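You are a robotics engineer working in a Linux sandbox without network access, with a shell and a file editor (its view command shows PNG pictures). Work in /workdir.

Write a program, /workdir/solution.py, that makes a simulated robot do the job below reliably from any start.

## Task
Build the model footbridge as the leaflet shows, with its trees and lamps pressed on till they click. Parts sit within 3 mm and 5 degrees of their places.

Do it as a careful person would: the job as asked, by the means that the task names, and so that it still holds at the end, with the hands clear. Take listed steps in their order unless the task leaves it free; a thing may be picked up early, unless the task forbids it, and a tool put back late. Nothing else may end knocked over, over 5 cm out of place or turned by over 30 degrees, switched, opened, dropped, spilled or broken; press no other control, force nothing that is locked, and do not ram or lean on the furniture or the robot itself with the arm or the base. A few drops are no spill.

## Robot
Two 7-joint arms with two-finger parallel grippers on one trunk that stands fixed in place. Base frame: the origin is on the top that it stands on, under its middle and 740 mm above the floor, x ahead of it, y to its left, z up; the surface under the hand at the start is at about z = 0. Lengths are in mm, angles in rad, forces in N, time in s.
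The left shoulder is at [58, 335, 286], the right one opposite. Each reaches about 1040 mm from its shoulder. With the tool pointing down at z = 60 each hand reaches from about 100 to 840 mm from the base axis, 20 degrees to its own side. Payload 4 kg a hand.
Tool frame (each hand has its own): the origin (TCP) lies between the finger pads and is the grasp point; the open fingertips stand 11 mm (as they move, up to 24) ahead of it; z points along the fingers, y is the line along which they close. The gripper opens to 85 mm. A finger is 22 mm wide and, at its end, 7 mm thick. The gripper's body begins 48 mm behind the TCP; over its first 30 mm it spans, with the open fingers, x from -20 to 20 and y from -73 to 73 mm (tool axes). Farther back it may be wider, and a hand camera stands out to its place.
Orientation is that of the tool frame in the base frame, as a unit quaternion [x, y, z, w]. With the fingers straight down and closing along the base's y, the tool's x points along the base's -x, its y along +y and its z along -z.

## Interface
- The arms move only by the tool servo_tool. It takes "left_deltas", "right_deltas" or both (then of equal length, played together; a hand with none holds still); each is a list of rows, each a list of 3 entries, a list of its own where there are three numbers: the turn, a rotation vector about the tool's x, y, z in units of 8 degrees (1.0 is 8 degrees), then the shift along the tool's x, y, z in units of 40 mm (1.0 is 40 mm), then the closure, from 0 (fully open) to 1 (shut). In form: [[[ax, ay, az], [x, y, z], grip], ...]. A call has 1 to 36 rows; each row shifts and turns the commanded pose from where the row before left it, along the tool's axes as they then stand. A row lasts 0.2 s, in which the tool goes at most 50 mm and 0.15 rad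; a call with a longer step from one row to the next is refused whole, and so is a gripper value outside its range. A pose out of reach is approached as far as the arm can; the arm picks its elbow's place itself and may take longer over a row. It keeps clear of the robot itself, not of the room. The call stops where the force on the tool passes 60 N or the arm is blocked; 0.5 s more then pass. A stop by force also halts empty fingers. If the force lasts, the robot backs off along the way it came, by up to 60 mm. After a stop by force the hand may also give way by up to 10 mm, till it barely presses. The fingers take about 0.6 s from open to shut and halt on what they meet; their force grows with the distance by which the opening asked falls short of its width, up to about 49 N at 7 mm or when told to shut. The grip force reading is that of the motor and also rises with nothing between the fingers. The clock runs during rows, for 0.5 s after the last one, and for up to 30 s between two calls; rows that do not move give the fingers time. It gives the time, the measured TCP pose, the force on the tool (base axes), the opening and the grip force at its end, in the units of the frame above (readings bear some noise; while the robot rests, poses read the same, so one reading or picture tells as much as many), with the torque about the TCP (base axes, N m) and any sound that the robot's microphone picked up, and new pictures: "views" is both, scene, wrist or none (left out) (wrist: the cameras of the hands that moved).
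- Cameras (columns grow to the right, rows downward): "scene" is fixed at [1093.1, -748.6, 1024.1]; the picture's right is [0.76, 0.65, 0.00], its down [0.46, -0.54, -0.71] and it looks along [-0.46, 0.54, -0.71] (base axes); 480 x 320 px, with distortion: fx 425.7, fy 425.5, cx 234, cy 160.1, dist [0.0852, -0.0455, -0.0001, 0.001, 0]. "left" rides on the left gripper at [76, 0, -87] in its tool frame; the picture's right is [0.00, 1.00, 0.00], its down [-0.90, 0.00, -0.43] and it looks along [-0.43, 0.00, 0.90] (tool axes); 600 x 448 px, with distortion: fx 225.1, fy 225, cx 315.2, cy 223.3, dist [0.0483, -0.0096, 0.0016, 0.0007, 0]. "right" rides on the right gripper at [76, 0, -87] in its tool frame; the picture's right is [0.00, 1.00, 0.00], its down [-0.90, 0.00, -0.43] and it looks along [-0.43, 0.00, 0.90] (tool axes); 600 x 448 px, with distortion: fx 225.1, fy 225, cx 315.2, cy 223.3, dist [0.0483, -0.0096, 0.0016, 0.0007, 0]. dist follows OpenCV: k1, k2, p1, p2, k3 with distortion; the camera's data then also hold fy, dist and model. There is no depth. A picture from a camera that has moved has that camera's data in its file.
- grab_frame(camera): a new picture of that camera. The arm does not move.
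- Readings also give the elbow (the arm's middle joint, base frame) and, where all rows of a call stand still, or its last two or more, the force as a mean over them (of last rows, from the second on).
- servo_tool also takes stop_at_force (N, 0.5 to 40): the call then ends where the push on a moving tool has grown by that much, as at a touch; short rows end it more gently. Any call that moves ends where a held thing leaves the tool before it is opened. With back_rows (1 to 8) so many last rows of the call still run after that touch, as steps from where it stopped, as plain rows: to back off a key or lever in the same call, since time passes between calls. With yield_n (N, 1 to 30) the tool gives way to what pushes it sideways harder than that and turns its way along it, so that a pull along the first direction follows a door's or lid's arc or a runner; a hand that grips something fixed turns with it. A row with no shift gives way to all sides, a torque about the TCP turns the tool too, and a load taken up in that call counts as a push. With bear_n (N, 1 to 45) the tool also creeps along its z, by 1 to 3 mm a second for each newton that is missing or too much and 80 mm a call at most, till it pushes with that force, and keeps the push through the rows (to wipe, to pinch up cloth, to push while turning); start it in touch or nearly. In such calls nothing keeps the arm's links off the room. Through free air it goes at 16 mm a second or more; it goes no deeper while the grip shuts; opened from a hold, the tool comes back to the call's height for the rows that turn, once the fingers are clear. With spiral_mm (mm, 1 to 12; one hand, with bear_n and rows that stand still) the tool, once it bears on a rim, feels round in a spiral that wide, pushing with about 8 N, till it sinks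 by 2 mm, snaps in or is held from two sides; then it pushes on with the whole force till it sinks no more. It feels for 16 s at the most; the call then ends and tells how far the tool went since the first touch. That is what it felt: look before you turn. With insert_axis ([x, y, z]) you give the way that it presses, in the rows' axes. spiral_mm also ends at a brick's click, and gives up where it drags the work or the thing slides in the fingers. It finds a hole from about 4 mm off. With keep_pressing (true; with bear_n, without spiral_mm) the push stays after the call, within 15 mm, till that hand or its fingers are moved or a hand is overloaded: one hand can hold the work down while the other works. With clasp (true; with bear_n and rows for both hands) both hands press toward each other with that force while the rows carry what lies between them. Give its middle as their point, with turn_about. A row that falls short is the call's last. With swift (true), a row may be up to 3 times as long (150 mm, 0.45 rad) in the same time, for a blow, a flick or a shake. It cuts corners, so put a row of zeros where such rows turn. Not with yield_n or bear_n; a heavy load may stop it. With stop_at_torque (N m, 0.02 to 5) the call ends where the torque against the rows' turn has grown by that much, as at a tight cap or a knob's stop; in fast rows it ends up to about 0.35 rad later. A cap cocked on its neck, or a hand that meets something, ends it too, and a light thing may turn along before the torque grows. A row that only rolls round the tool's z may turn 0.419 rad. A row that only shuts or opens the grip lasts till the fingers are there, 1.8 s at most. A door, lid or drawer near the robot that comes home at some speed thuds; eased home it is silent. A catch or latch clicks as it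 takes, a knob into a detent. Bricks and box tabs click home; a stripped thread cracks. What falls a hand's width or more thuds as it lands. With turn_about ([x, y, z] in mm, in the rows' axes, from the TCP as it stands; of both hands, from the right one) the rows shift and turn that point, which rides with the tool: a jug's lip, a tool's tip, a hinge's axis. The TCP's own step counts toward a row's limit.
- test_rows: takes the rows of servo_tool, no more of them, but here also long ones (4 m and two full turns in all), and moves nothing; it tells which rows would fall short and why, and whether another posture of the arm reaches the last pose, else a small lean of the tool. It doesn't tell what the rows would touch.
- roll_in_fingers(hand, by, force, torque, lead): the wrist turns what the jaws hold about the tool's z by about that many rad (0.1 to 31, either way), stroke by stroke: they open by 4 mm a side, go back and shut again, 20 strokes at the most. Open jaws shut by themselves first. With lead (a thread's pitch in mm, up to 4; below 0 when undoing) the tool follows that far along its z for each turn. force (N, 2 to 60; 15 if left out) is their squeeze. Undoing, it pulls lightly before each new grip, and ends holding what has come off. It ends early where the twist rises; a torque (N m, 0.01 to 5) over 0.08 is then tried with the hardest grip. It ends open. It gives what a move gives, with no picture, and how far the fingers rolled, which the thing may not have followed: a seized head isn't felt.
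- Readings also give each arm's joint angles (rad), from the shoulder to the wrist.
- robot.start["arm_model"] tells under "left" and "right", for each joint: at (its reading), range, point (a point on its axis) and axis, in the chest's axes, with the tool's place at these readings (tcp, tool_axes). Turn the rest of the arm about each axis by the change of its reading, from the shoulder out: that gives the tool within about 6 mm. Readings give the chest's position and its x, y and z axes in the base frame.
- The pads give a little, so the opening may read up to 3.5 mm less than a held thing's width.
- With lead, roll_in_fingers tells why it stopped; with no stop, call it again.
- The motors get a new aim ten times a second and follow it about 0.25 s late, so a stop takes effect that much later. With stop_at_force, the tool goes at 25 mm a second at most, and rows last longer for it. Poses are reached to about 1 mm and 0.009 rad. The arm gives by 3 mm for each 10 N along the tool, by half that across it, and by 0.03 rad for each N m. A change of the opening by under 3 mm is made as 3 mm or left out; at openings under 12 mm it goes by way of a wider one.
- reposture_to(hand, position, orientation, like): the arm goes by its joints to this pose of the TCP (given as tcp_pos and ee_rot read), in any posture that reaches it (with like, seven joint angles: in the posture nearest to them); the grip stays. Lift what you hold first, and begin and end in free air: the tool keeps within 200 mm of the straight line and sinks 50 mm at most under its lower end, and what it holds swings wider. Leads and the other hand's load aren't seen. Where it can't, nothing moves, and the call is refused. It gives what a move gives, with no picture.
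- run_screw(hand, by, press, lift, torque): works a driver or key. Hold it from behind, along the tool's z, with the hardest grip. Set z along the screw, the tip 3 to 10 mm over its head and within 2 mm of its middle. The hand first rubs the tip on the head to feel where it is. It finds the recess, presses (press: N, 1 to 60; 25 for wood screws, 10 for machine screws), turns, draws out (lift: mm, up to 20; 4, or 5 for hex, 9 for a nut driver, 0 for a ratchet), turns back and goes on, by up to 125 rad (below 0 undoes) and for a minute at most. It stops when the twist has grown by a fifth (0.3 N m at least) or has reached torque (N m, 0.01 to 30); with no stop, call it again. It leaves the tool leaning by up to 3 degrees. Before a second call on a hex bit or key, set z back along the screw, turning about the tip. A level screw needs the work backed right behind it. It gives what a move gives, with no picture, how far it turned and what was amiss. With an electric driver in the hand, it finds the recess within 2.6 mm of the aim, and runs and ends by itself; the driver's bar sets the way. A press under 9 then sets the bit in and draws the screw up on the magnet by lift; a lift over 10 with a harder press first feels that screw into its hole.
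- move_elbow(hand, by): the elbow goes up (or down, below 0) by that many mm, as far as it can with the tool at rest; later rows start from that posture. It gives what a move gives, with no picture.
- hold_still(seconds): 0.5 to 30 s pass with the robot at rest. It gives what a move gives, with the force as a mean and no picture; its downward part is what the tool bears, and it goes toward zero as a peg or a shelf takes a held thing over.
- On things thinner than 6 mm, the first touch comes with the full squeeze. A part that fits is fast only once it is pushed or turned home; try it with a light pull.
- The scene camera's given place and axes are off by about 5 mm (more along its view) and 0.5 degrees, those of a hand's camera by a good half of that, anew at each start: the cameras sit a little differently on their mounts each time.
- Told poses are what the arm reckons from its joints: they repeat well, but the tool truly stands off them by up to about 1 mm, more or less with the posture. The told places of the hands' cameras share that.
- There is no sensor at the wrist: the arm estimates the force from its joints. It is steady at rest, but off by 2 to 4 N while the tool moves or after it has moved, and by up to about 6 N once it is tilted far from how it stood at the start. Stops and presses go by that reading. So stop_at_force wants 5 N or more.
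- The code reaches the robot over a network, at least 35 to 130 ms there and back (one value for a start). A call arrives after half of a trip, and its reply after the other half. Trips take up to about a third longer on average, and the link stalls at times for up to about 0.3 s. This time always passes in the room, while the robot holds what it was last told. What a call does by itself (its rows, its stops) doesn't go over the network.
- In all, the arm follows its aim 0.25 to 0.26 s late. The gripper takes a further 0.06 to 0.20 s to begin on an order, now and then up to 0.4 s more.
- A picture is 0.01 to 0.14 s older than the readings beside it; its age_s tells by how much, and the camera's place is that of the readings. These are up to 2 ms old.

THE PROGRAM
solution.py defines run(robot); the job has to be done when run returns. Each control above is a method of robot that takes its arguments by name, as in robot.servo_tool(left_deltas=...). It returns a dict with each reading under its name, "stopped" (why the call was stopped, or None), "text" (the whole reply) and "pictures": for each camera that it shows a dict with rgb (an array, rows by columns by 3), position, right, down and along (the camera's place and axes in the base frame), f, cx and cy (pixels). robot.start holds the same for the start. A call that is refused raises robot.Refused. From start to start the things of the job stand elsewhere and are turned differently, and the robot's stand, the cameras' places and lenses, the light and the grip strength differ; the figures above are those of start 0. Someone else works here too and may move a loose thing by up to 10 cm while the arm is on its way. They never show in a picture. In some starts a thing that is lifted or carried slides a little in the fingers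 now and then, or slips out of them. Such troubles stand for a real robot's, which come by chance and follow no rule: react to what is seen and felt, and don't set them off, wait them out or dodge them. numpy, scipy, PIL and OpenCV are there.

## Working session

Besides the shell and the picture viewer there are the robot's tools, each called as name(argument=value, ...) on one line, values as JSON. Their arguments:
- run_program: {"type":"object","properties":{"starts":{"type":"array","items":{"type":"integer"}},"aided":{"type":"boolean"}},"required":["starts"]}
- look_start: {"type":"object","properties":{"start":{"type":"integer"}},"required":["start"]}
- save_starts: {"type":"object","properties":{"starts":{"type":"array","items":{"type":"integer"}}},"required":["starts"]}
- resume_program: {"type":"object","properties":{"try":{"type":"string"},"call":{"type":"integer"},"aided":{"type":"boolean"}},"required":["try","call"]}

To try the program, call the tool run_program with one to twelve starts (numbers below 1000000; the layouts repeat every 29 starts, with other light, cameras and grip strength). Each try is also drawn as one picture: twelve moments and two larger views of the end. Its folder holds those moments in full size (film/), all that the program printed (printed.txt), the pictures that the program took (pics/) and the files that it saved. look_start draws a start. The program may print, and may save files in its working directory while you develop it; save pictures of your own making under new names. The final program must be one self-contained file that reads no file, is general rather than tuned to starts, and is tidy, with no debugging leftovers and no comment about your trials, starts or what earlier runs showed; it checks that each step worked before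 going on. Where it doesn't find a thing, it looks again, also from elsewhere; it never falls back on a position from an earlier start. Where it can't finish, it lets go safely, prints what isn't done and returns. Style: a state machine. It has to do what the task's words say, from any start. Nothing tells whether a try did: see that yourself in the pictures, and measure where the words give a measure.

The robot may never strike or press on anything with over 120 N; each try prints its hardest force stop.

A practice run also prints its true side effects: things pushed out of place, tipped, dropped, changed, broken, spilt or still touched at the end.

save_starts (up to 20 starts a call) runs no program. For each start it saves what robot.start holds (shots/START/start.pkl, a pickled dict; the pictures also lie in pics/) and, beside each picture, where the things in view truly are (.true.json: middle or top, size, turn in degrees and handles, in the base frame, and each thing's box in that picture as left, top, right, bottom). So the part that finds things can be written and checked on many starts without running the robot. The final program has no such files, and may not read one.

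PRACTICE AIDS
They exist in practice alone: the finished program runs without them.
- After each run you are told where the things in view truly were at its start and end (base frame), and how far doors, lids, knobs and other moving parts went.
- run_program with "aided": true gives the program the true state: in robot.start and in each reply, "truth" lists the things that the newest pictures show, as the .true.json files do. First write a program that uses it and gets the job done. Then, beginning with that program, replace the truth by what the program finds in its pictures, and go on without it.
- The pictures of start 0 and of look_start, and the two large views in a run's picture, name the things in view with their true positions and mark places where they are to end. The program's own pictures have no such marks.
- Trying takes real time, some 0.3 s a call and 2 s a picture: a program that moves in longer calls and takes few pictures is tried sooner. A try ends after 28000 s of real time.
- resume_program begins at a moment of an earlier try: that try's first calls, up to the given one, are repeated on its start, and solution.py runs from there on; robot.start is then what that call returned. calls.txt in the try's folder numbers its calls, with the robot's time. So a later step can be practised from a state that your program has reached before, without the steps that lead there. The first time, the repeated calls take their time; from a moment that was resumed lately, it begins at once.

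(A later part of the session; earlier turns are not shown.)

```bash
cd /workdir && cat src/a_geom.py src/b_kit.py
```

```text
import copy
import heapq
import itertools
from enum import Enum, auto
from functools import cached_property, lru_cache

import cv2
import numpy as np
from scipy.spatial import ConvexHull, cKDTree
from scipy.spatial.transform import Rotation

X, Y, Z = np.eye(3)


# ---------------------------------------------------------------- rigid motions (4 x 4, mm)

def frame(rotation=None, place=(0, 0, 0)):
    pose = np.eye(4)
    if rotation is not None:
        pose[:3, :3] = rotation
    pose[:3, 3] = place
    return pose


def shift(*place):
    return frame(None, place if len(place) == 3 else place[0])


def turn(axis, degrees):
    return frame(Rotation.from_rotvec(np.radians(degrees) * np.asarray(axis, float)).as_matrix())


def twist(vector):
    """The motion made of a rotation vector and a shift."""
    return frame(cv2.Rodrigues(np.array(vector[:3], float))[0], vector[3:])


def rotvec(rotation):
    return Rotation.from_matrix(rotation[:3, :3]).as_rotvec()


def inverse(pose):
    return frame(pose[:3, :3].T, -pose[:3, :3].T @ pose[:3, 3])


def carry(pose, points):
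    return np.asarray(points, float) @ pose[:3, :3].T + pose[:3, 3]


def unit(vector):
    vector = np.asarray(vector, float)
    return vector / np.maximum(np.linalg.norm(vector, axis=-1, keepdims=True), 1e-9)


def angle_between(a, b):
    return float(np.degrees(np.arccos(np.clip(unit(a) @ unit(b), -1, 1))))


def heading(vector):
    return float(np.degrees(np.arctan2(vector[1], vector[0])))


def apart(a, b):
    """Distance (mm) and angle (degrees) between two poses."""
    cosine = (np.sum(a[:3, :3] * b[:3, :3]) - 1) / 2
    return float(np.linalg.norm(a[:3, 3] - b[:3, 3])), float(np.degrees(np.arccos(np.clip(cosine, -1, 1))))


def aligning(a, b):
    """The smallest turn that takes direction a to direction b."""
    axis = np.cross(unit(a), unit(b))
    if np.linalg.norm(axis) < 1e-6:
        axis = np.cross(a, X if abs(unit(a)[0]) < 0.9 else Y)
    return turn(unit(axis), angle_between(a, b))


def blend(a, b, share):
    """The pose that lies a share of the way from a to b."""
    step = inverse(a) @ b
    return a @ twist(share * np.concatenate([rotvec(step), step[:3, 3]]))


# ---------------------------------------------------------------- shapes

class Piece:
    """A convex body of one paint."""

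    def __init__(self, corners, paint=None):
        corners = np.asarray(corners, float)
        hull = ConvexHull(corners)
        planes = np.unique(np.round(hull.equations, 5), axis=0)
        self.corners = corners[hull.vertices]
        self.normals, self.offsets = planes[:, :3], planes[:, 3]
        self.facets = np.hstack([corners[hull.simplices].reshape(-1, 9), hull.equations[:, :3]])
        self.middle = (corners.min(0) + corners.max(0)) / 2
        self.radius = np.linalg.norm(corners - self.middle, axis=1).max()
        self.paint = paint

    def distance(self, points):
        """Distance to the farthest face plane: below zero inside."""
        return (points @ self.normals.T + self.offsets).max(1)

    def hides(self, points, eye, grown):
        """Whether the piece, grown by a margin, lies between each point and the eye."""
        start = points @ self.normals.T + self.offsets - grown
        rate = self.normals @ eye + self.offsets - grown - start
        rate[np.abs(rate) < 1e-9] = 1e-9
        crossing = -start / rate
        enter = np.where(rate < 0, crossing, 0).max(1)
        leave = np.where(rate > 0, crossing, 1).min(1)
        return enter < leave


class Shape:
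    """A union of convex pieces, with samples of the edges and faces that show in a picture."""

    def __init__(self, paint=None, step=2.0):
        self.paint, self.step = paint, step
        self.pieces, self.creases, self.lines, self.rings, self.bends = [], [], [], [], []

    def painted(self, paint):
        """Sets the paint of the pieces that are added from here on."""
        self.paint = paint
        return self

    def samples(self, a, b):
        count = max(1, int(round(np.linalg.norm(b - a) / self.step)))
        points = a + np.outer((np.arange(count) + 0.5) / count, b - a)
        return np.hstack([points, np.tile(unit(b - a), (count, 1))])

    def solid(self, corners):
        self.pieces.append(Piece(corners, self.paint))
        return self

    def prism(self, outline, y0, y1, edges=True):
        """A convex outline in x and z, drawn out along y."""
        near = np.array([[x, y0, z] for x, z in outline], float)
        far = near + (y1 - y0) * Y
        for i in range(len(near) if edges else 0):
            self.creases += [self.samples(near[i - 1], near[i]), self.samples(far[i - 1], far[i]),
                             self.samples(near[i], far[i])]
        return self.solid(np.vstack([near, far]))

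    def box(self, x0, x1, y0, y1, z0, z1, edges=True):
        return self.prism([(x0, z0), (x1, z0), (x1, z1), (x0, z1)], y0, y1, edges)

    def bar(self, a, b, breadth, thickness):
        """A strut between two points in x and z."""
        a, b = np.array(a, float), np.array(b, float)
        side = unit([a[1] - b[1], b[0] - a[0]]) * breadth / 2
        return self.prism([a - side, b - side, b + side, a + side], -thickness / 2, thickness / 2)

    def lathe(self, profile, x=0.0, y=0.0, rims=(), sides=12):
        """A convex body of revolution about an upright axis; the profile lists (radius, z)."""
        slopes = [unit([z1 - z0, r0 - r1]) for (r0, z0), (r1, z1) in zip(profile, profile[1:])]
        for (r0, z0), (r1, z1), slope in zip(profile, profile[1:], slopes):
            count = max(1, int(round(np.hypot(r1 - r0, z1 - z0) / min(self.step, 1.5))))
            for t in (np.arange(count) + 0.5) / count:
                self.rings.append([x, y, z0 + t * (z1 - z0), r0 + t * (r1 - r0), *slope])
        for i, (radius, z) in enumerate(profile):
            if i in rims:
                self.circle(x, y, z, radius)
            elif 0 < i < len(slopes):
                rim = self.circle(x, y, z, radius).lines.pop()
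                self.bends += list(np.hstack([rim] + [np.cross(rim[:, 3:], Z) * out + up * Z for out, up in slopes[i - 1:i + 1]]))
        angles = np.arange(sides) * 2 * np.pi / sides
        return self.solid([[x + r * np.cos(a), y + r * np.sin(a), z] for r, z in profile for a in angles])

    def peg(self, x, y, z, radius, height):
        return self.lathe([(radius, z), (radius, z + height - 2), (radius - 1, z + height)], x, y, (2,), 6)

    def circle(self, x, y, z, radius):
        count = max(12, int(2 * np.pi * radius / min(self.step, 1.2)))
        angles = np.arange(count) * 2 * np.pi / count
        cos, sin, zero = np.cos(angles), np.sin(angles), np.zeros(count)
        self.lines.append(np.stack([x + radius * cos, y + radius * sin, z + zero, -sin, cos, zero], 1))
        return self

    def line(self, corners):
        corners = np.array(corners, float)
        self.lines += [self.samples(a, b) for a, b in zip(corners, corners[1:])]
        return self

    def rectangle(self, x0, x1, y0, y1, z):
        return self.line([(x0, y0, z), (x1, y0, z), (x1, y1, z), (x0, y1, z), (x0, y0, z)])

    def finish(self):
        """Drops the seams between pieces and gathers the samples."""
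        self.corners = np.vstack([piece.corners for piece in self.pieces])
        self.normals = np.vstack([piece.normals for piece in self.pieces])
        self.offsets = np.concatenate([piece.offsets for piece in self.pieces])
        self.first_corners = np.cumsum([0] + [len(piece.corners) for piece in self.pieces[:-1]])
        self.first_planes = np.cumsum([0] + [len(piece.offsets) for piece in self.pieces[:-1]])
        self.middle = (self.corners.min(0) + self.corners.max(0)) / 2
        self.radius = np.linalg.norm(self.corners - self.middle, axis=1).max()
        edges = list(self.lines)
        if self.creases:
            creases = np.vstack(self.creases)
            points, along = creases[:, :3], creases[:, 3:]
            first = unit(np.cross(along, [0.31, 0.57, 0.76]))
            second = np.cross(along, first)
            filled = sum(self.distance(points + 0.1 * (np.cos(a) * first + np.sin(a) * second)) < 0
                         for a in np.arange(16) * np.pi / 8 + 0.05)
            edges.append(creases[(filled < 7) | ((filled > 9) & (filled < 14))])
        edges = np.vstack(edges) if edges else np.zeros((0, 6))
        self.edges = edges[self.distance(edges[:, :3]) > -0.1]
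        self.rings, self.bends = np.reshape(self.rings, (-1, 6)), np.reshape(self.bends, (-1, 12))
        return self

    @cached_property
    def skin(self):
        """Evenly spread points of the painted surface, with their normals and paints."""
        painted = [piece for piece in self.pieces if piece.paint]
        facets = np.vstack([piece.facets for piece in painted])
        paints = np.concatenate([[piece.paint] * len(piece.facets) for piece in painted])
        a, b, c, normals = np.split(facets, 4, 1)
        areas = np.linalg.norm(np.cross(b - a, c - a), axis=1)
        random = np.random.default_rng(0)
        chosen = random.choice(len(areas), 8000, p=areas / areas.sum())
        low, high = np.sort(random.random((2, len(chosen), 1)), 0)
        points = a[chosen] * low + b[chosen] * (high - low) + c[chosen] * (1 - high)
        outside = self.distance(points + 0.2 * normals[chosen]) > 0.1
        points, chosen = points[outside], chosen[outside]
        marks = np.hstack([points, 0.15 * self.radius * normals[chosen]])
        kept, nearest = [], np.full(len(points), np.inf)
        for _ in range(160):
            kept.append(nearest.argmax())
            nearest = np.minimum(nearest, np.linalg.norm(marks - marks[kept[-1]], axis=1))
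        cells = cKDTree(marks[kept]).query(marks)[1]
        middles = [np.mean(marks[cells == i], 0) for i in range(len(kept))]
        kept = cKDTree(marks).query(middles)[1]
        shares = np.bincount(cells) / len(cells)
        return points[kept], normals[chosen[kept]] * shares[:, None], paints[chosen[kept]]

    def distance(self, points):
        return np.maximum.reduceat(points @ self.normals.T + self.offsets, self.first_planes, 1).min(1)

    def parted_from(self, other, pose):
        """For each pair of pieces, how far a face of this shape parts them; pose is the other's in this frame."""
        heights = self.normals @ carry(pose, other.corners).T + self.offsets[:, None]
        return np.maximum.reduceat(np.minimum.reduceat(heights, other.first_corners, 1), self.first_planes, 0)

    def hides(self, points, eye, grown):
        hidden = np.zeros(len(points), bool)
        rays = unit(points - eye)
        for piece in self.pieces:
            to_piece = piece.middle - eye
            near = ~hidden & (to_piece @ to_piece - (rays @ to_piece) ** 2 < (piece.radius + 2 * abs(grown)) ** 2)
            if near.any():
                hidden[near] = piece.hides(points[near], eye, grown)
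        return hidden

    def outline(self, eye):
        """Points and directions of the edges and round flanks that are seen from the eye."""
        below, above = (np.sum(self.bends[:, i:i + 3] * (eye - self.bends[:, :3]), 1) for i in (6, 9))
        found = [self.edges, self.bends[below * above < 0, :6]]
        if len(self.rings):
            x, y, z, radius, outward, upward = self.rings.T
            cosine = (radius * outward - upward * (eye[2] - z)) / (outward * np.hypot(eye[0] - x, eye[1] - y) + 1e-9)
            for sign in (-1, 1):
                angle = np.arctan2(eye[1] - y, eye[0] - x) + sign * np.arccos(np.clip(cosine, -1, 1))
                cos, sin = np.cos(angle), np.sin(angle)
                points = np.stack([x + radius * cos, y + radius * sin, z], 1)
                normals = np.stack([outward * cos, outward * sin, upward], 1)
                found.append(np.hstack([points, unit(np.cross(normals, points - eye))])[np.abs(cosine) < 0.98])
        found = np.vstack(found)
        found = found[~self.hides(found[:, :3], eye, -0.06)]
        return found[:, :3], found[:, 3:]


def gap(shape, pose, others, most=30.0):
    """A lower bound on the distance from a placed shape to other placed shapes, up to a limit."""
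    middle, back = carry(pose, shape.middle), inverse(pose)
    for other, other_pose in others:
        if np.linalg.norm(carry(other_pose, other.middle) - middle) < shape.radius + other.radius + most:
            between = back @ other_pose
            parted = shape.parted_from(other, between)
            if parted.min() < most:
                most = min(most, np.maximum(parted, other.parted_from(shape, inverse(between)).T).min())
    return most


def overlap(shape, pose, others):
    """How deep the surface of a placed shape reaches into other placed shapes."""
    points = carry(pose, np.vstack([shape.skin[0], shape.corners]))
    return max([-other.distance(carry(inverse(other_pose), points)).min() for other, other_pose in others] + [0])


# ---------------------------------------------------------------- the hand

def fingertip(width):
    """How far the fingertips stand ahead of the TCP at an opening."""
    return -33 + np.sqrt(57.5 ** 2 - (width / 2 - 5.7) ** 2)


@lru_cache(maxsize=None)
def gripper_shape(width, whole=False):
    """The fingers and the palm in the tool frame; whole adds the camera and the wrist."""
    shape = Shape()
    half, tip = width / 2, fingertip(width)
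    knuckle = 68 - 0.11 * (85 - width), -87 + 0.39 * (85 - width)
    links = [(11, [(half, tip), (half + 7.5, tip), (half + 7.5, tip - 38), (half, tip - 38)]),
             (8, [(half + 7, tip - 3), (half + 13, tip - 20), (half + 15, tip - 48), (half + 2, tip - 48)]),
             (19.5, [(half + 2, tip - 39), (half + 13, tip - 39), (half + 15, tip - 46), (half + 1, tip - 46),
                     (6, -78), (20, -84)]),
             (14, [(half + 8, tip - 42), (half + 31, tip - 46), (half + 33, tip - 54), (half + 8, tip - 54)]),
             (14, [(half + 19, tip - 48), (half + 32, tip - 48), knuckle, (knuckle[0], knuckle[1] - 8), (25, -90)])]
    for (reach, outline), sign in itertools.product(links, (-1, 1)):
        shape.solid([[x, sign * y, z] for x in (-reach, reach) for y, z in outline])
    shape.lathe([(38, -92), (38, -78), (30, -58)])
    if whole:
        shape.lathe([(50, -360), (50, -140), (42, -92)]).box(40, 102, -24, 24, -128, -72, edges=False)
    return shape.finish()


# ---------------------------------------------------------------- the kit

TABLE_TOP, BOARD_TOP, GROUND = 0.0, 12.0, 28.0
SLOT_DEPTH, TRUSS_PEG = 11.0, 70.0
LEAFLET_RIDGE = (-193, -216, 268), (-193, 216, 268)


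def table_shape():
    return Shape().box(-1500, 1500, -1500, 1500, -50, 0, edges=False).finish()


def robot_shape():
    """The robot's post and the pedestals of its arms."""
    shape = Shape().lathe([(45, 0), (45, 600)], sides=8)
    for side in (-1, 1):
        shape.lathe([(48, 0), (48, 340)], 60, 330 * side, sides=8)
    return shape.finish()


def board_shape():
    shape = Shape(None, 6.0).box(-400, 400, -160, 160, -12, 0, edges=False).rectangle(-400, 400, -160, 160, 0)
    for x in (-365, -310):
        shape.box(x - 9, x + 9, -42, 82, 0, 9, edges=False)
    for x in (175, 230, 290, 360):
        shape.lathe([(4, 0), (4, 10)], x, -100, sides=6)
    return shape.finish()


def board_look():
    """The board is known by its rim against the table."""
    shape = Shape()
    for side, (paint, reach, z) in itertools.product((-1, 1), (("board", -30, 0), ("table", 30, -12))):
        shape.painted(paint).box(-400, 400, side * 160, side * (160 + reach), z - 0.1, z, edges=False)
        shape.box(side * 400, side * (400 + 2 * reach), -160, 160, z - 0.1, z, edges=False)
    return shape.finish()


def leaflet_shape():
    """The leaflet on its stand; its origin is the middle of its lower edge, and it faces along x."""
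    shape = Shape(None, 6.0).prism([(-195, 0), (3, 0), (-193, 268)], -228, 228, edges=False)
    return shape.line([LEAFLET_RIDGE[0], (3, -216, 0), (3, 216, 0), LEAFLET_RIDGE[1]]).finish()


def leaflet_look():
    """The leaflet is known by its lower part against the table."""
    shape, low = Shape("grey"), [(3, 0), (2.9, 0), (-41, 60)]
    shape.prism(low, -216, 216, edges=False).painted("table").box(3, 28, -216, 216, 0, 0.1, edges=False)
    return shape.prism(low, -276, -216, edges=False).prism(low, 216, 276, edges=False).finish()


def baseboard_shape():
    """The baseboard with its pegs and its print; its top is at z = 0."""
    shape = Shape(None, 3.0).box(-200, 200, -70, 70, -14, 0, edges=False).rectangle(-200, 200, -70, 70, 0)
    shape.painted("water").box(-54, 54, -70, 70, -1, 0, edges=False)
    across = np.linspace(-66, 66, 45)
    for end, period, phase in ((-1, 20, 0.64), (1, 20.5, 4.92)):
        for bank in (55.9, 69):
            shape.line([(end * bank + 7.2 * np.sin(y / period + phase), y, 0) for y in across])
        shape.line([(end * x, y, 0) for x, y in ((200, -20), (120, -20), (120, 20), (200, 20))]).painted("grass")
        for x0, x1, y0, y1 in ((70, 120, -70, 70), (120, 200, -70, -20), (120, 200, 20, 70)):
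            shape.box(end * x0, end * x1, y0, y1, -1, 0, edges=False)
        shape.painted(None)
        for x, y, radius, height in ((105, -17, 3, 10), (105, 17, 3, 10), (137, 0, 3, 8), (165, 0, 3, 8),
                                     (160, 53, 4, 10), (170, -53, 3, 10)):
            shape.peg(end * x, y, 0, radius, height)
    return shape.finish()


def pier_shape():
    shape = Shape("grey", 1.5).box(-15, 15, -29, 29, 0, 36).circle(0, 17, 0, 3.6).circle(0, -17, 0, 3.6)
    return shape.painted(None).peg(0, 0, 36, 3, 12.3).finish()


def deck_shape():
    shape = Shape("wood").box(-125, 125, -29, 29, 0, 15)
    for side in (-1, 1):
        shape.circle(105 * side, 0, 15, 3.6).circle(105 * side, 0, 0, 3.6)
        shape.rectangle(-119.6, 119.6, 18.15 * side, 26.6 * side, 15)
    return shape.finish()


def stair_shape():
    shape = Shape("wood", 1.5)
    for i in range(6):
        shape.box(10 * i - 30, 30, -17, 17, 8.5 * i, 8.5 * i + 8.5)
    return shape.circle(20, 0, 0, 3.5).circle(-8, 0, 0, 3.5).finish()


def truss_shape():
    shape = Shape("red").box(-118, 118, -3, 3, 2, 17).box(-83, 83, -3, 3, 67, 76)
    shape.box(-116.5, 116.5, -1.5, 1.5, 0, 2, edges=False)
    for x in (-78, -39, 0, 39, 78):
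        shape.bar((x, 16), (x, 68), 4, 4)
    for end in (-1, 1):
        shape.bar((115.5 * end, 13), (81 * end, 70), 6, 5.4)
        for x in (0, 39):
            shape.bar(((x - 1) * end, 14), ((x + 40) * end, 70), 3, 3)
    shape.painted(None)
    for x in (-TRUSS_PEG, 0, TRUSS_PEG):
        shape.peg(x, 0, 76, 2, 9.3)
    return shape.finish()


def beam_shape():
    shape = Shape("white", 1.0).box(-7, 7, -29, 29, 0, 9)
    for y, z in itertools.product((-22.3, 22.3), (0, 9)):
        shape.circle(0, y, z, 2.6)
    return shape.finish()


def tree_shape():
    shape = Shape("clay", 1.0).lathe([(11, 0), (11, 11), (4.1, 16)], rims=(0, 1)).lathe([(4, 16), (4, 27.5)], sides=6)
    crown = [(5, 27.3), (12.3, 33), (14.7, 41), (15.2, 51), (15.1, 62), (13, 72), (9.4, 81), (3, 90)]
    return shape.painted("leaf").lathe(crown).finish()


def lamp_shape():
    shape = Shape("black", 1.0).lathe([(9, 0), (9, 15.8), (3, 22)], rims=(0, 1))
    shape.lathe([(2.6, 22), (2.6, 64.3)], sides=6).lathe([(8, 78), (2, 84)], rims=(0,))
    return shape.painted("glass").lathe([(5, 64.3), (7.4, 78)]).finish()


class Kind:
    """A sort of thing: its shape, how it may lie, and where it may be pinched.

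    rests lists the directions in its own frame that may point up, the proper one first. A pinch is a point, the
    line of closing, the width there, and a cost; one with a cost of REGRIP or more only serves to stand it up.
    """

    def __init__(self, name, shape, rests=(Z,), symmetry=2, pinches=(), look=None):
        self.name, self.shape, self.pinches, self.look = name, shape, pinches, look or shape
        self.rests = [aligning(np.array(up, float), Z) for up in rests]
        self.is_round = symmetry > 2
        self.twins = [turn(Z, 360 * i / symmetry) for i in range(symmetry)]

    def mismatch(self, a, b):
        """Distance and angle between two poses that show the same as soon as they differ by a symmetry."""
        distance = np.linalg.norm(carry(a, self.shape.middle) - carry(b, self.shape.middle))
        if self.is_round:
            return distance, angle_between(a[:3, 2], b[:3, 2])
        return distance, min(apart(a @ twin, b)[1] for twin in self.twins)

    def lowest(self, pose):
        return carry(pose, self.shape.corners)[:, 2].min()


REGRIP = 50
TABLE = table_shape()
ROBOT = robot_shape()
LABEL = Shape().box(-386, -274, -156, -138, 0, 0.1, edges=False).finish()
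BOARD = Kind("project board", board_shape(), look=board_look())
LEAFLET = Kind("leaflet", leaflet_shape(), symmetry=1, look=leaflet_look())
BASEBOARD = Kind("baseboard", baseboard_shape())
PIER = Kind("pier", pier_shape(), (Z, X, Y), 2, [((0, 0, 24), X, 30, 0), ((0, 0, 24), Y, 58, 12)])
DECK = Kind("deck", deck_shape(), (Z, Y, -Z), 2, [((0, 0, 8.5), Y, 58, 0)])
STAIR = Kind("stair", stair_shape(), (Z, Y, -Y, -X, (0.65, 0, -0.76)), 1,
             [((14, 0, 24), Y, 34, 0), ((19, 0, 28), Y, 34, 6), ((6, 0, 18), Y, 34, 10)]
             + [((5 * i, 0, 8.5 * i + 14.3), X, 60 - 10 * i, REGRIP + abs(i - 2)) for i in range(5)])
TRUSS = Kind("truss", truss_shape(), (Z, Y), 2, [((0, 0, 66), Y, 6, 0)])
BEAM = Kind("cross beam", beam_shape(), (Z, X), 2, [((0, 0, 5), Y, 58, 0), ((0, 0, 5), X, 14, 6)]
            + [((x, 0, z), Y, 58, cost) for x, z, cost in ((6, 5, 15), (-6, 5, 15), (0, 8, 25))])
TREE = Kind("tree", tree_shape(), (Z, X, (1, 0, 0.09)), 24, [((0, 0, 55), Y, 30, 0), ((0, 0, 7), Y, 22, REGRIP + 20)])
LAMP = Kind("lamp", lamp_shape(), (Z, X), 24, [((0, 0, 76), Y, 16, 0), ((0, 0, 14), Y, 18, REGRIP)])


class Place:
    """Where a part belongs, in the baseboard's frame, and how deep it sinks onto its pegs or into its slot.

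    holds lists two points at which other parts carry it, each with the place of that part; play is how far it may
    stand off them, along the bridge and across it.
    """

    def __init__(self, kind, pose, depth, holds=(), play=(0.2, 0.2)):
        self.kind, self.pose, self.depth, self.holds, self.play = kind, pose, depth, holds, np.array([*play, 0])
        self.part = None
        self.needs_click, self.has_clicked = kind in (TREE, LAMP), False

    @property
    def is_done(self):
        return self.part is not None and self.has_clicked == self.needs_click


def leaflet_steps():
    """The places of each step of the leaflet, in its order."""
    ends = (1, -1)
    piers = [Place(PIER, shift(105 * end, 0, 0), 10) for end in ends]
    deck = Place(DECK, shift(0, 0, 36), 12, [(pier, carry(pier.pose, (0, 0, 46))) for pier in piers], (0.4, 0.4))
    stairs = [Place(STAIR, shift(157 * end, 0, 0) @ turn(Z, 90 + 90 * end), 8) for end in ends]
    trusses = [Place(TRUSS, shift(0, 22.3 * side, 51 - SLOT_DEPTH), SLOT_DEPTH,
                     [(deck, (100 * end, 22.3 * side, 51)) for end in ends], (0.8, 0.2)) for side in ends]
    beams = [Place(BEAM, shift(x, 0, 127 - SLOT_DEPTH), 10,
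                   [(truss, carry(truss.pose, (x, 0, 83))) for truss in trusses]) for x in (0, TRUSS_PEG, -TRUSS_PEG)]
    trees = [Place(TREE, shift(160 * end, 53, 0), 10) for end in ends]
    lamps = [Place(LAMP, shift(170 * end, -53, 0), 10) for end in ends]
    return [piers, [deck], stairs, trusses, beams, trees, lamps]
```

```bash
cd /workdir && cat src/c_view.py
```

```text
# ---------------------------------------------------------------- pictures

# Each paint, lit and shaded, as logarithms of red/green, blue/green and brightness against the lit project board,
# and the spread of its hue.
PAINTS = {
    "board": ((0.0, 0.0, 0.08), (0.01, -0.03, -0.8), 0.032),
    "table": ((-0.21, 0.22, 0.02), (-0.18, 0.18, -0.8), 0.03),
    "water": ((-0.5, 0.46, -0.1), (-0.5, 0.44, -0.8), 0.06),
    "grass": ((-0.31, -0.24, -0.15), (-0.33, -0.26, -0.8), 0.055),
    "path": ((-0.07, 0.1, 0.1), (-0.05, 0.07, -0.3), 0.025),
    "leaf": ((-0.5, -0.39, -0.6), (-0.44, -0.36, -1.5), 0.075),
    "wood": ((0.13, -0.18, 0.0), (0.18, -0.25, -1.5), 0.055),
    "red": ((0.5, 0.12, -0.45), (0.63, 0.0, -1.4), 0.11),
    "clay": ((0.07, 0.09, -0.55), (0.11, 0.03, -1.5), 0.04),
    "grey": ((-0.12, 0.25, 0.35), (-0.03, 0.1, -1.05), 0.035),
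    "white": ((-0.12, 0.25, 0.35), (-0.08, 0.14, -0.15), 0.04),
    "black": ((-0.08, 0.21, -1.15), (-0.05, 0.17, -2.4), 0.06),
}


def told_pose(picture):
    left, _, right = np.linalg.svd(np.stack([picture["right"], picture["down"], picture["along"]], 1))
    return frame(left @ right, picture["position"])


class Mount:
    """How a camera is told to sit on its carrier, how far it is off that, and the project board's hue in it."""

    def __init__(self, picture, tool=np.eye(4)):
        self.told = inverse(tool) @ told_pose(picture)
        self.error = np.eye(4)
        self.board_hue = np.array([0.12, -0.3])


class View:
    """One picture with its camera; tool and width tell where the camera's own gripper is."""

    def __init__(self, picture, mount, tool=None, width=None):
        self.rgb = np.asarray(picture["rgb"])[:, :, :3]
        self.mount = mount
        self.told = mount.told if tool is None else tool @ mount.told
        self.focal = np.array([picture["f"], picture.get("fy", picture["f"])], float)
        self.centre = np.array([picture["cx"], picture["cy"]], float)
        self.dist = np.array(picture.get("dist", np.zeros(5)), float)
        self.size = np.array(self.rgb.shape[1::-1])
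        self.tool, self.width = tool, width
        smooth = cv2.GaussianBlur(self.rgb.astype(np.float32), (0, 0), 0.6)
        self.tone = smooth @ np.array([[0.35, 1.2, -0.5], [0.45, -1.2, -0.5], [0.2, 0, 1.0]], np.float32)
        self.matrix = np.array([[self.focal[0], 0, self.centre[0]], [0, self.focal[1], self.centre[1]], [0, 0, 1]])

    @property
    def camera(self):
        return self.told @ self.mount.error

    @property
    def eye(self):
        return self.camera[:3, 3]

    def project(self, points):
        """Pixels of points in the base frame, and whether each lies in the picture."""
        camera = self.camera
        local = (points - camera[:3, 3]) @ camera[:3, :3]
        flat = local[:, :2] / np.maximum(local[:, 2:], 1.0)
        far = np.sum(flat ** 2, 1)
        flat = flat / np.sqrt(np.maximum(far / 3.6, 1))[:, None]
        x, y = flat.T
        r2 = x * x + y * y
        k1, k2, p1, p2, k3 = self.dist
        radial = 1 + r2 * (k1 + r2 * (k2 + r2 * k3))
        pixels = np.stack([x * radial + 2 * p1 * x * y + p2 * (r2 + 2 * x * x),
                           y * radial + p1 * (r2 + 2 * y * y) + 2 * p2 * x * y], 1) * self.focal + self.centre
        inside = (local[:, 2] > 10) & (far < 3.6) & np.all((pixels > 2) & (pixels < self.size - 3), 1)
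        return pixels, inside

    def rays(self, pixels):
        return unit(np.hstack([(pixels - self.centre) / self.focal, np.ones((len(pixels), 1))]) @ self.camera[:3, :3].T)

    def on_level(self, pixels, height):
        """Where pixels of the undistorted picture meet a height."""
        rays = self.rays(pixels)
        return self.eye + rays * ((height - self.eye[2]) / np.minimum(rays[:, 2], -0.02))[:, None]

    def gradient(self, points):
        """Change of the pixel with the point, as an array of 2 x 3 matrices."""
        pixels = self.project(points)[0]
        return np.stack([(self.project(points + 0.05 * axis)[0] - pixels) / 0.05 for axis in (X, Y, Z)], 2)

    def sees(self, points, others=()):
        """Whether points show in the picture, hidden neither by the own gripper nor by other things."""
        seen = self.project(points)[1]
        screens = [(shape, pose, 0.5) for shape, pose in others]
        if self.tool is not None:
            screens.append((gripper_shape(round(self.width)), self.tool, 1.0))
        for shape, pose, grown in screens:
            if seen.any():
                back = inverse(pose)
                seen[seen] = ~shape.hides(carry(back, points[seen]), carry(back, self.eye), grown)
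        return seen

    def covered(self, placed, margin=1):
        """The pixels of the undistorted picture that placed shapes cover."""
        mask = np.zeros(self.size[::-1], np.uint8)
        for shape, pose in placed:
            to_pixels = np.eye(4)
            to_pixels[:3] = self.matrix @ (inverse(self.camera) @ pose)[:3]
            for piece in shape.pieces:
                local = carry(to_pixels, piece.corners)
                if local[:, 2].max() > 5:
                    pixels = local[:, :2] / np.maximum(local[:, 2:], 3)
                    cv2.fillConvexPoly(mask, cv2.convexHull(np.int32(np.round(4 * pixels))), 1, cv2.LINE_8, 2)
        return cv2.dilate(mask, np.ones((2 * margin + 1,) * 2, np.uint8)) > 0

    def outside(self, pose, x0, x1, y0, y1):
        """The pixels of the undistorted picture that miss a rectangle in the x-y plane of a pose."""
        to_plane = np.linalg.inv(self.matrix @ (inverse(self.camera) @ pose)[:3, [0, 1, 3]])
        columns, rows = np.arange(self.size[0]), np.arange(self.size[1])[:, None]
        x, y, w = (a * columns + (b * rows + c) for a, b, c in to_plane)
        return (x < x0 * w) | (x > x1 * w) | (y < y0 * w) | (y > y1 * w)

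    def colours(self):
        """The undistorted picture as hue and brightness against the project board."""
        flat = cv2.undistort(cv2.GaussianBlur(self.rgb.astype(np.float32), (0, 0), 0.6), self.matrix, self.dist)
        logs = np.log(flat + 8)
        colours = np.stack([logs[..., 0] - logs[..., 1], logs[..., 2] - logs[..., 1], logs.mean(2)], 2)
        bright = colours[::3, ::3][colours[::3, ::3, 2] > 4.5]
        level = 5.27
        for reach in (0.1, 0.07, 0.05, 0.04):
            near = bright[np.linalg.norm(bright[:, :2] - self.mount.board_hue, axis=1) < reach]
            if len(near) > 500:
                self.mount.board_hue, level = near[:, :2].mean(0), np.percentile(near[:, 2], 70)
        return colours - np.float32([*self.mount.board_hue, level])

    @cached_property
    def evidence(self):
        """For each paint, how far each undistorted pixel speaks for it (up to 100) or against it (down to -100)."""
        colours, shares = self.colours(), {}
        for paint, (lit, shaded, spread) in PAINTS.items():
            scale = np.float32([1 / spread, 1 / spread, 1 / 0.15])
            offset, way = (colours - np.float32(lit)) * scale, np.float32(np.subtract(shaded, lit)) * scale
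            offset -= np.clip(offset @ way / (way @ way), 0, 1)[..., None] * way
            shares[paint] = (1 + np.einsum("ijk,ijk->ij", offset, offset) / 8) ** -5
        total = sum(shares.values()) - np.minimum(shares["grey"], shares["white"]) + 0.003
        blind = cv2.undistort(np.ones(total.shape, np.float32), self.matrix, self.dist) < 0.99
        blind[[0, -1]] = blind[:, [0, -1]] = True
        if self.tool is not None:
            blind |= self.covered([(gripper_shape(round(self.width)), self.tool)], 5)
        evidence = {}
        for paint, share in shares.items():
            bare = sum(shares[ground] for ground in ("board", "table", "water", "grass", "path") if ground != paint)
            evidence[paint] = np.where(blind, 0, np.round((130 * share - 70 * bare) / total - 30)).astype(np.int8)
        return evidence


def sample(image, pixels):
    """Bilinear lookup of an array of pixels whose last axis is column and row."""
    grid = np.asarray(pixels, np.float32).reshape(-1, 2)
    count = len(grid)
    grid = np.vstack([grid, np.zeros((-count % 256 if count else 256, 2), np.float32)]).reshape(-1, 256, 2)
    values = cv2.remap(image, grid, None, cv2.INTER_LINEAR, borderMode=cv2.BORDER_REPLICATE)
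    return values.reshape(-1, *image.shape[2:])[:count].reshape(np.shape(pixels)[:-1] + image.shape[2:])


def visible_edges(view, shape, pose, others=()):
    """The shape's edge samples that show in a view: points in its own frame, pixels and pixel normals."""
    points, along = shape.outline(carry(inverse(pose), view.eye))
    world = carry(pose, points)
    seen = view.sees(world, others)
    points, world, along = points[seen], world[seen], along[seen] @ pose[:3, :3].T
    pixels = view.project(world)[0]
    tangents = view.project(world + 0.1 * along)[0] - pixels
    lengthy = np.abs(np.sum(along * unit(world - view.eye), 1)) < 0.96
    normals = unit(tangents) @ np.array([[0.0, 1.0], [-1.0, 0.0]])
    return points[lengthy], pixels[lengthy], normals[lengthy]


def scan(image, pixels, normals, reach):
    """The picture along each normal, in half pixels, smoothed along the edge."""
    steps = np.arange(-2 * reach - 2, 2 * reach + 3) / 2
    line = pixels[:, None] + steps[None, :, None] * normals[:, None]
    side = (normals @ np.array([[0.0, 1.0], [-1.0, 0.0]]))[:, None]
    return (sample(image, line - side) + sample(image, line) + sample(image, line + side)) / 3, steps


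def best_peaks(strength, steps, reach):
    """Offset and height of the peak in each row that is both strong and near."""
    middle = strength[:, 1:-1]
    peak = (middle >= strength[:, :-2]) & (middle > strength[:, 2:])
    merit = np.sqrt(np.maximum(middle, 0)) * peak * np.exp(-0.5 * (steps[1:-1] / (0.8 * reach)) ** 2)
    row, best = np.arange(len(middle)), merit.argmax(1)
    before, at, after = strength[row, best], strength[row, best + 1], strength[row, best + 2]
    fine = 0.25 * (before - after) / np.minimum(before - 2 * at + after, -1e-9)
    return steps[best + 1] + np.clip(fine, -0.5, 0.5), at * (merit[row, best] > 0)


def sharpness(step, brightness):
    """How surely a step in tone is an edge, from 0 to 1."""
    contrast = step / (brightness + 40)
    return contrast ** 2 / (contrast ** 2 + 0.05 ** 2)


def match_edges(view, pixels, normals, reach):
    """Offsets along the normals to the picture's edges, and a weight for each."""
    tones, steps = scan(view.tone, pixels, normals, reach)
    strength = np.linalg.norm(tones[:, 2:] - tones[:, :-2], axis=2)
    offsets, height = best_peaks(strength, steps[1:-1], reach)
    return offsets, sharpness(height, tones[:, :, 0].mean(1))


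class Prior:
    """What is known of a pose beforehand: spreads of turn (degrees) and shift (mm) in the given axes."""

    def __init__(self, pose, degrees, mm, axes=np.eye(3), about=(0, 0, 0)):
        self.pose, self.about = pose, np.array(about, float)
        self.scale = np.zeros((6, 6))
        self.scale[:3, :3] = axes[:3, :3].T / (np.radians(degrees) * np.ones(3))[:, None]
        self.scale[3:, 3:] = axes[:3, :3].T / (mm * np.ones(3))[:, None]

    def residual(self, pose):
        moved = carry(pose, self.about) - carry(self.pose, self.about)
        return self.scale @ np.concatenate([rotvec(pose[:3, :3] @ self.pose[:3, :3].T), moved])


def fit(views, shape, pose, prior, reaches=(4, 3, 2, 2), others=(), calibrate=False):
    """Moves a pose till the shape's edges lie on the pictures' edges; with calibrate, the mount moves too."""
    mount_scale = np.diag([1 / 0.01] * 3 + [1 / 4.0] * 3)
    for reach in reaches:
        matches = []
        for view in views:
            points, pixels, normals = visible_edges(view, shape, pose, others)
            if len(points) > 3:
                offsets, weights = match_edges(view, pixels, normals, reach)
                pull = np.einsum("ni,nij->nj", normals, view.gradient(carry(pose, points)))
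                matches.append((view, points, pixels + offsets[:, None] * normals, normals, weights, pull))
        if not matches:
            return pose
        for spread in (0.8 * reach, 0.5 * reach, 0.3 * reach, 0.25 * reach):
            pivot = carry(pose, prior.about)
            system, wanted = np.zeros((12, 12)), np.zeros(12)
            for view, points, targets, normals, weights, pull in matches:
                world = carry(pose, points)
                misses = np.sum((targets - view.project(world)[0]) * normals, 1)
                rows = np.hstack([np.cross(world - pivot, pull), pull, np.zeros((len(pull), 6))])
                if calibrate:
                    axes = view.camera[:3, :3]
                    rows[:, 6:] = -np.hstack([np.cross(world - view.eye, pull) @ axes, pull @ axes])
                weighted = rows * (weights / (1 + (misses / spread) ** 2) ** 2)[:, None]
                system += weighted.T @ rows
                wanted += weighted.T @ misses
            system[:6, :6] += prior.scale.T @ prior.scale
            wanted[:6] -= prior.scale.T @ prior.residual(pose)
            system[6:, 6:] += mount_scale ** 2
            if calibrate:
                mount = views[0].mount
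                wanted[6:] -= mount_scale ** 2 @ np.concatenate([rotvec(mount.error), mount.error[:3, 3]])
            step = np.linalg.solve(system, wanted)
            pose = shift(pivot) @ twist(step[:6]) @ shift(-pivot) @ pose
            if calibrate:
                mount.error = mount.error @ twist(step[6:])
    return pose


def borne_out(view, pixels, normals):
    """How well the picture bears out an edge at each pixel, from 0 to 1."""
    offsets, weights = match_edges(view, pixels, normals, 2)
    return weights * np.exp(-0.5 * (offsets / 0.7) ** 2)


def edge_support(views, shape, pose, others=()):
    """The share of the shape's visible edges that the pictures bear out, and how many millimetres of edge showed."""
    shares = np.concatenate([[]] + [borne_out(view, *visible_edges(view, shape, pose, others)[1:]) for view in views])
    return shares.sum() / max(len(shares), 1), len(shares) * shape.step


def best_borne_out(views, shape, poses, others):
    return max(poses, key=lambda pose: edge_support(views, shape, pose, others)[0])


class Palette:
    """Scores poses of a shape by the colours that they cover, in pictures where other things are blanked out."""

    def __init__(self, views, shape, blanks=None):
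        points, normals, paints = shape.skin
        self.paints = list(dict.fromkeys(paints[np.isin(paints, list(PAINTS))]))
        kept = np.isin(paints, self.paints)
        self.points = np.float32(np.vstack([points[kept].T, np.ones(kept.sum())]))
        self.faces = np.float32(np.vstack([normals[kept].T, -np.sum(points * normals, 1)[kept]]))
        self.layers = np.array([self.paints.index(paint) for paint in paints[kept]])
        self.views, self.middle, self.by_rim = views, shape.middle, "table" in self.paints
        self.maps = [np.array([view.evidence[paint] for paint in self.paints]) for view in views]
        for maps, blank in zip(self.maps, blanks or ()):
            maps[:, blank] = 0

    def lookup(self, index, local, layers):
        """The evidence (-1 to 1) at points in a camera's axes; their coordinates lie along the second last axis."""
        view, maps = self.views[index], self.maps[index]
        depth = np.maximum(local[..., 2, :], np.float32(1))
        columns, rows = (np.clip(local[..., i, :] / depth * np.float32(view.focal[i]) + np.float32(view.centre[i] + 0.5),
                                 0, view.size[i] - 1).astype(np.int32) for i in (0, 1))
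        return maps.ravel().take((layers * view.size[1] + rows) * view.size[0] + columns) * np.float32(0.01)

    def scores(self, poses):
        """The summed evidence of each pose; for a thing that is known by its rim, the mean."""
        total, shown = np.hstack([self.sums(poses[first:first + 1000]) for first in range(0, len(poses), 1000)])
        return total / (shown + 0.05 * len(self.views)) if self.by_rim else total

    def sums(self, poses):
        """For each pose, the evidence summed over the area that it shows, and that area where it isn't blank."""
        total, shown = np.zeros(len(poses)), np.zeros(len(poses))
        for index, view in enumerate(self.views):
            in_camera = np.float32(inverse(view.camera)[:3] @ poses)
            eyes = np.einsum("nji,nj->ni", poses[:, :3, :3], view.eye - poses[:, :3, 3])
            sight = np.hstack([eyes, np.ones((len(eyes), 1))]) / np.linalg.norm(eyes - self.middle, axis=1)[:, None]
            areas = np.maximum(np.float32(sight) @ self.faces, 0)
            values = self.lookup(index, (in_camera.reshape(-1, 4) @ self.points).reshape(len(poses), 3, -1), self.layers)
            if self.paints == ["white"]:
                areas *= poses[:, 2, :3] @ unit(self.faces[:3].T).T > 0.6
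            total += np.sum(values * areas, 1)
            shown += np.sum((values != 0) * areas, 1)
        return total, shown

    def seeds(self, height, random):
        """Points up to a height that have the shape's main paint in most pictures."""
        layer = np.bincount(self.layers).argmax()
        found = []
        for view, maps in zip(self.views, self.maps):
            pixels = np.argwhere(maps[layer] > 40)[:, ::-1]
            if len(pixels):
                found.append(view.on_level(random.choice(pixels, 4000), random.uniform(0, height, 4000)))
        points = np.vstack(found + [np.zeros((0, 3))])
        votes = sum(self.lookup(index, carry(inverse(view.camera), points).T, layer)
                    for index, view in enumerate(self.views))
        return points[votes > 0.4], votes[votes > 0.4]
```

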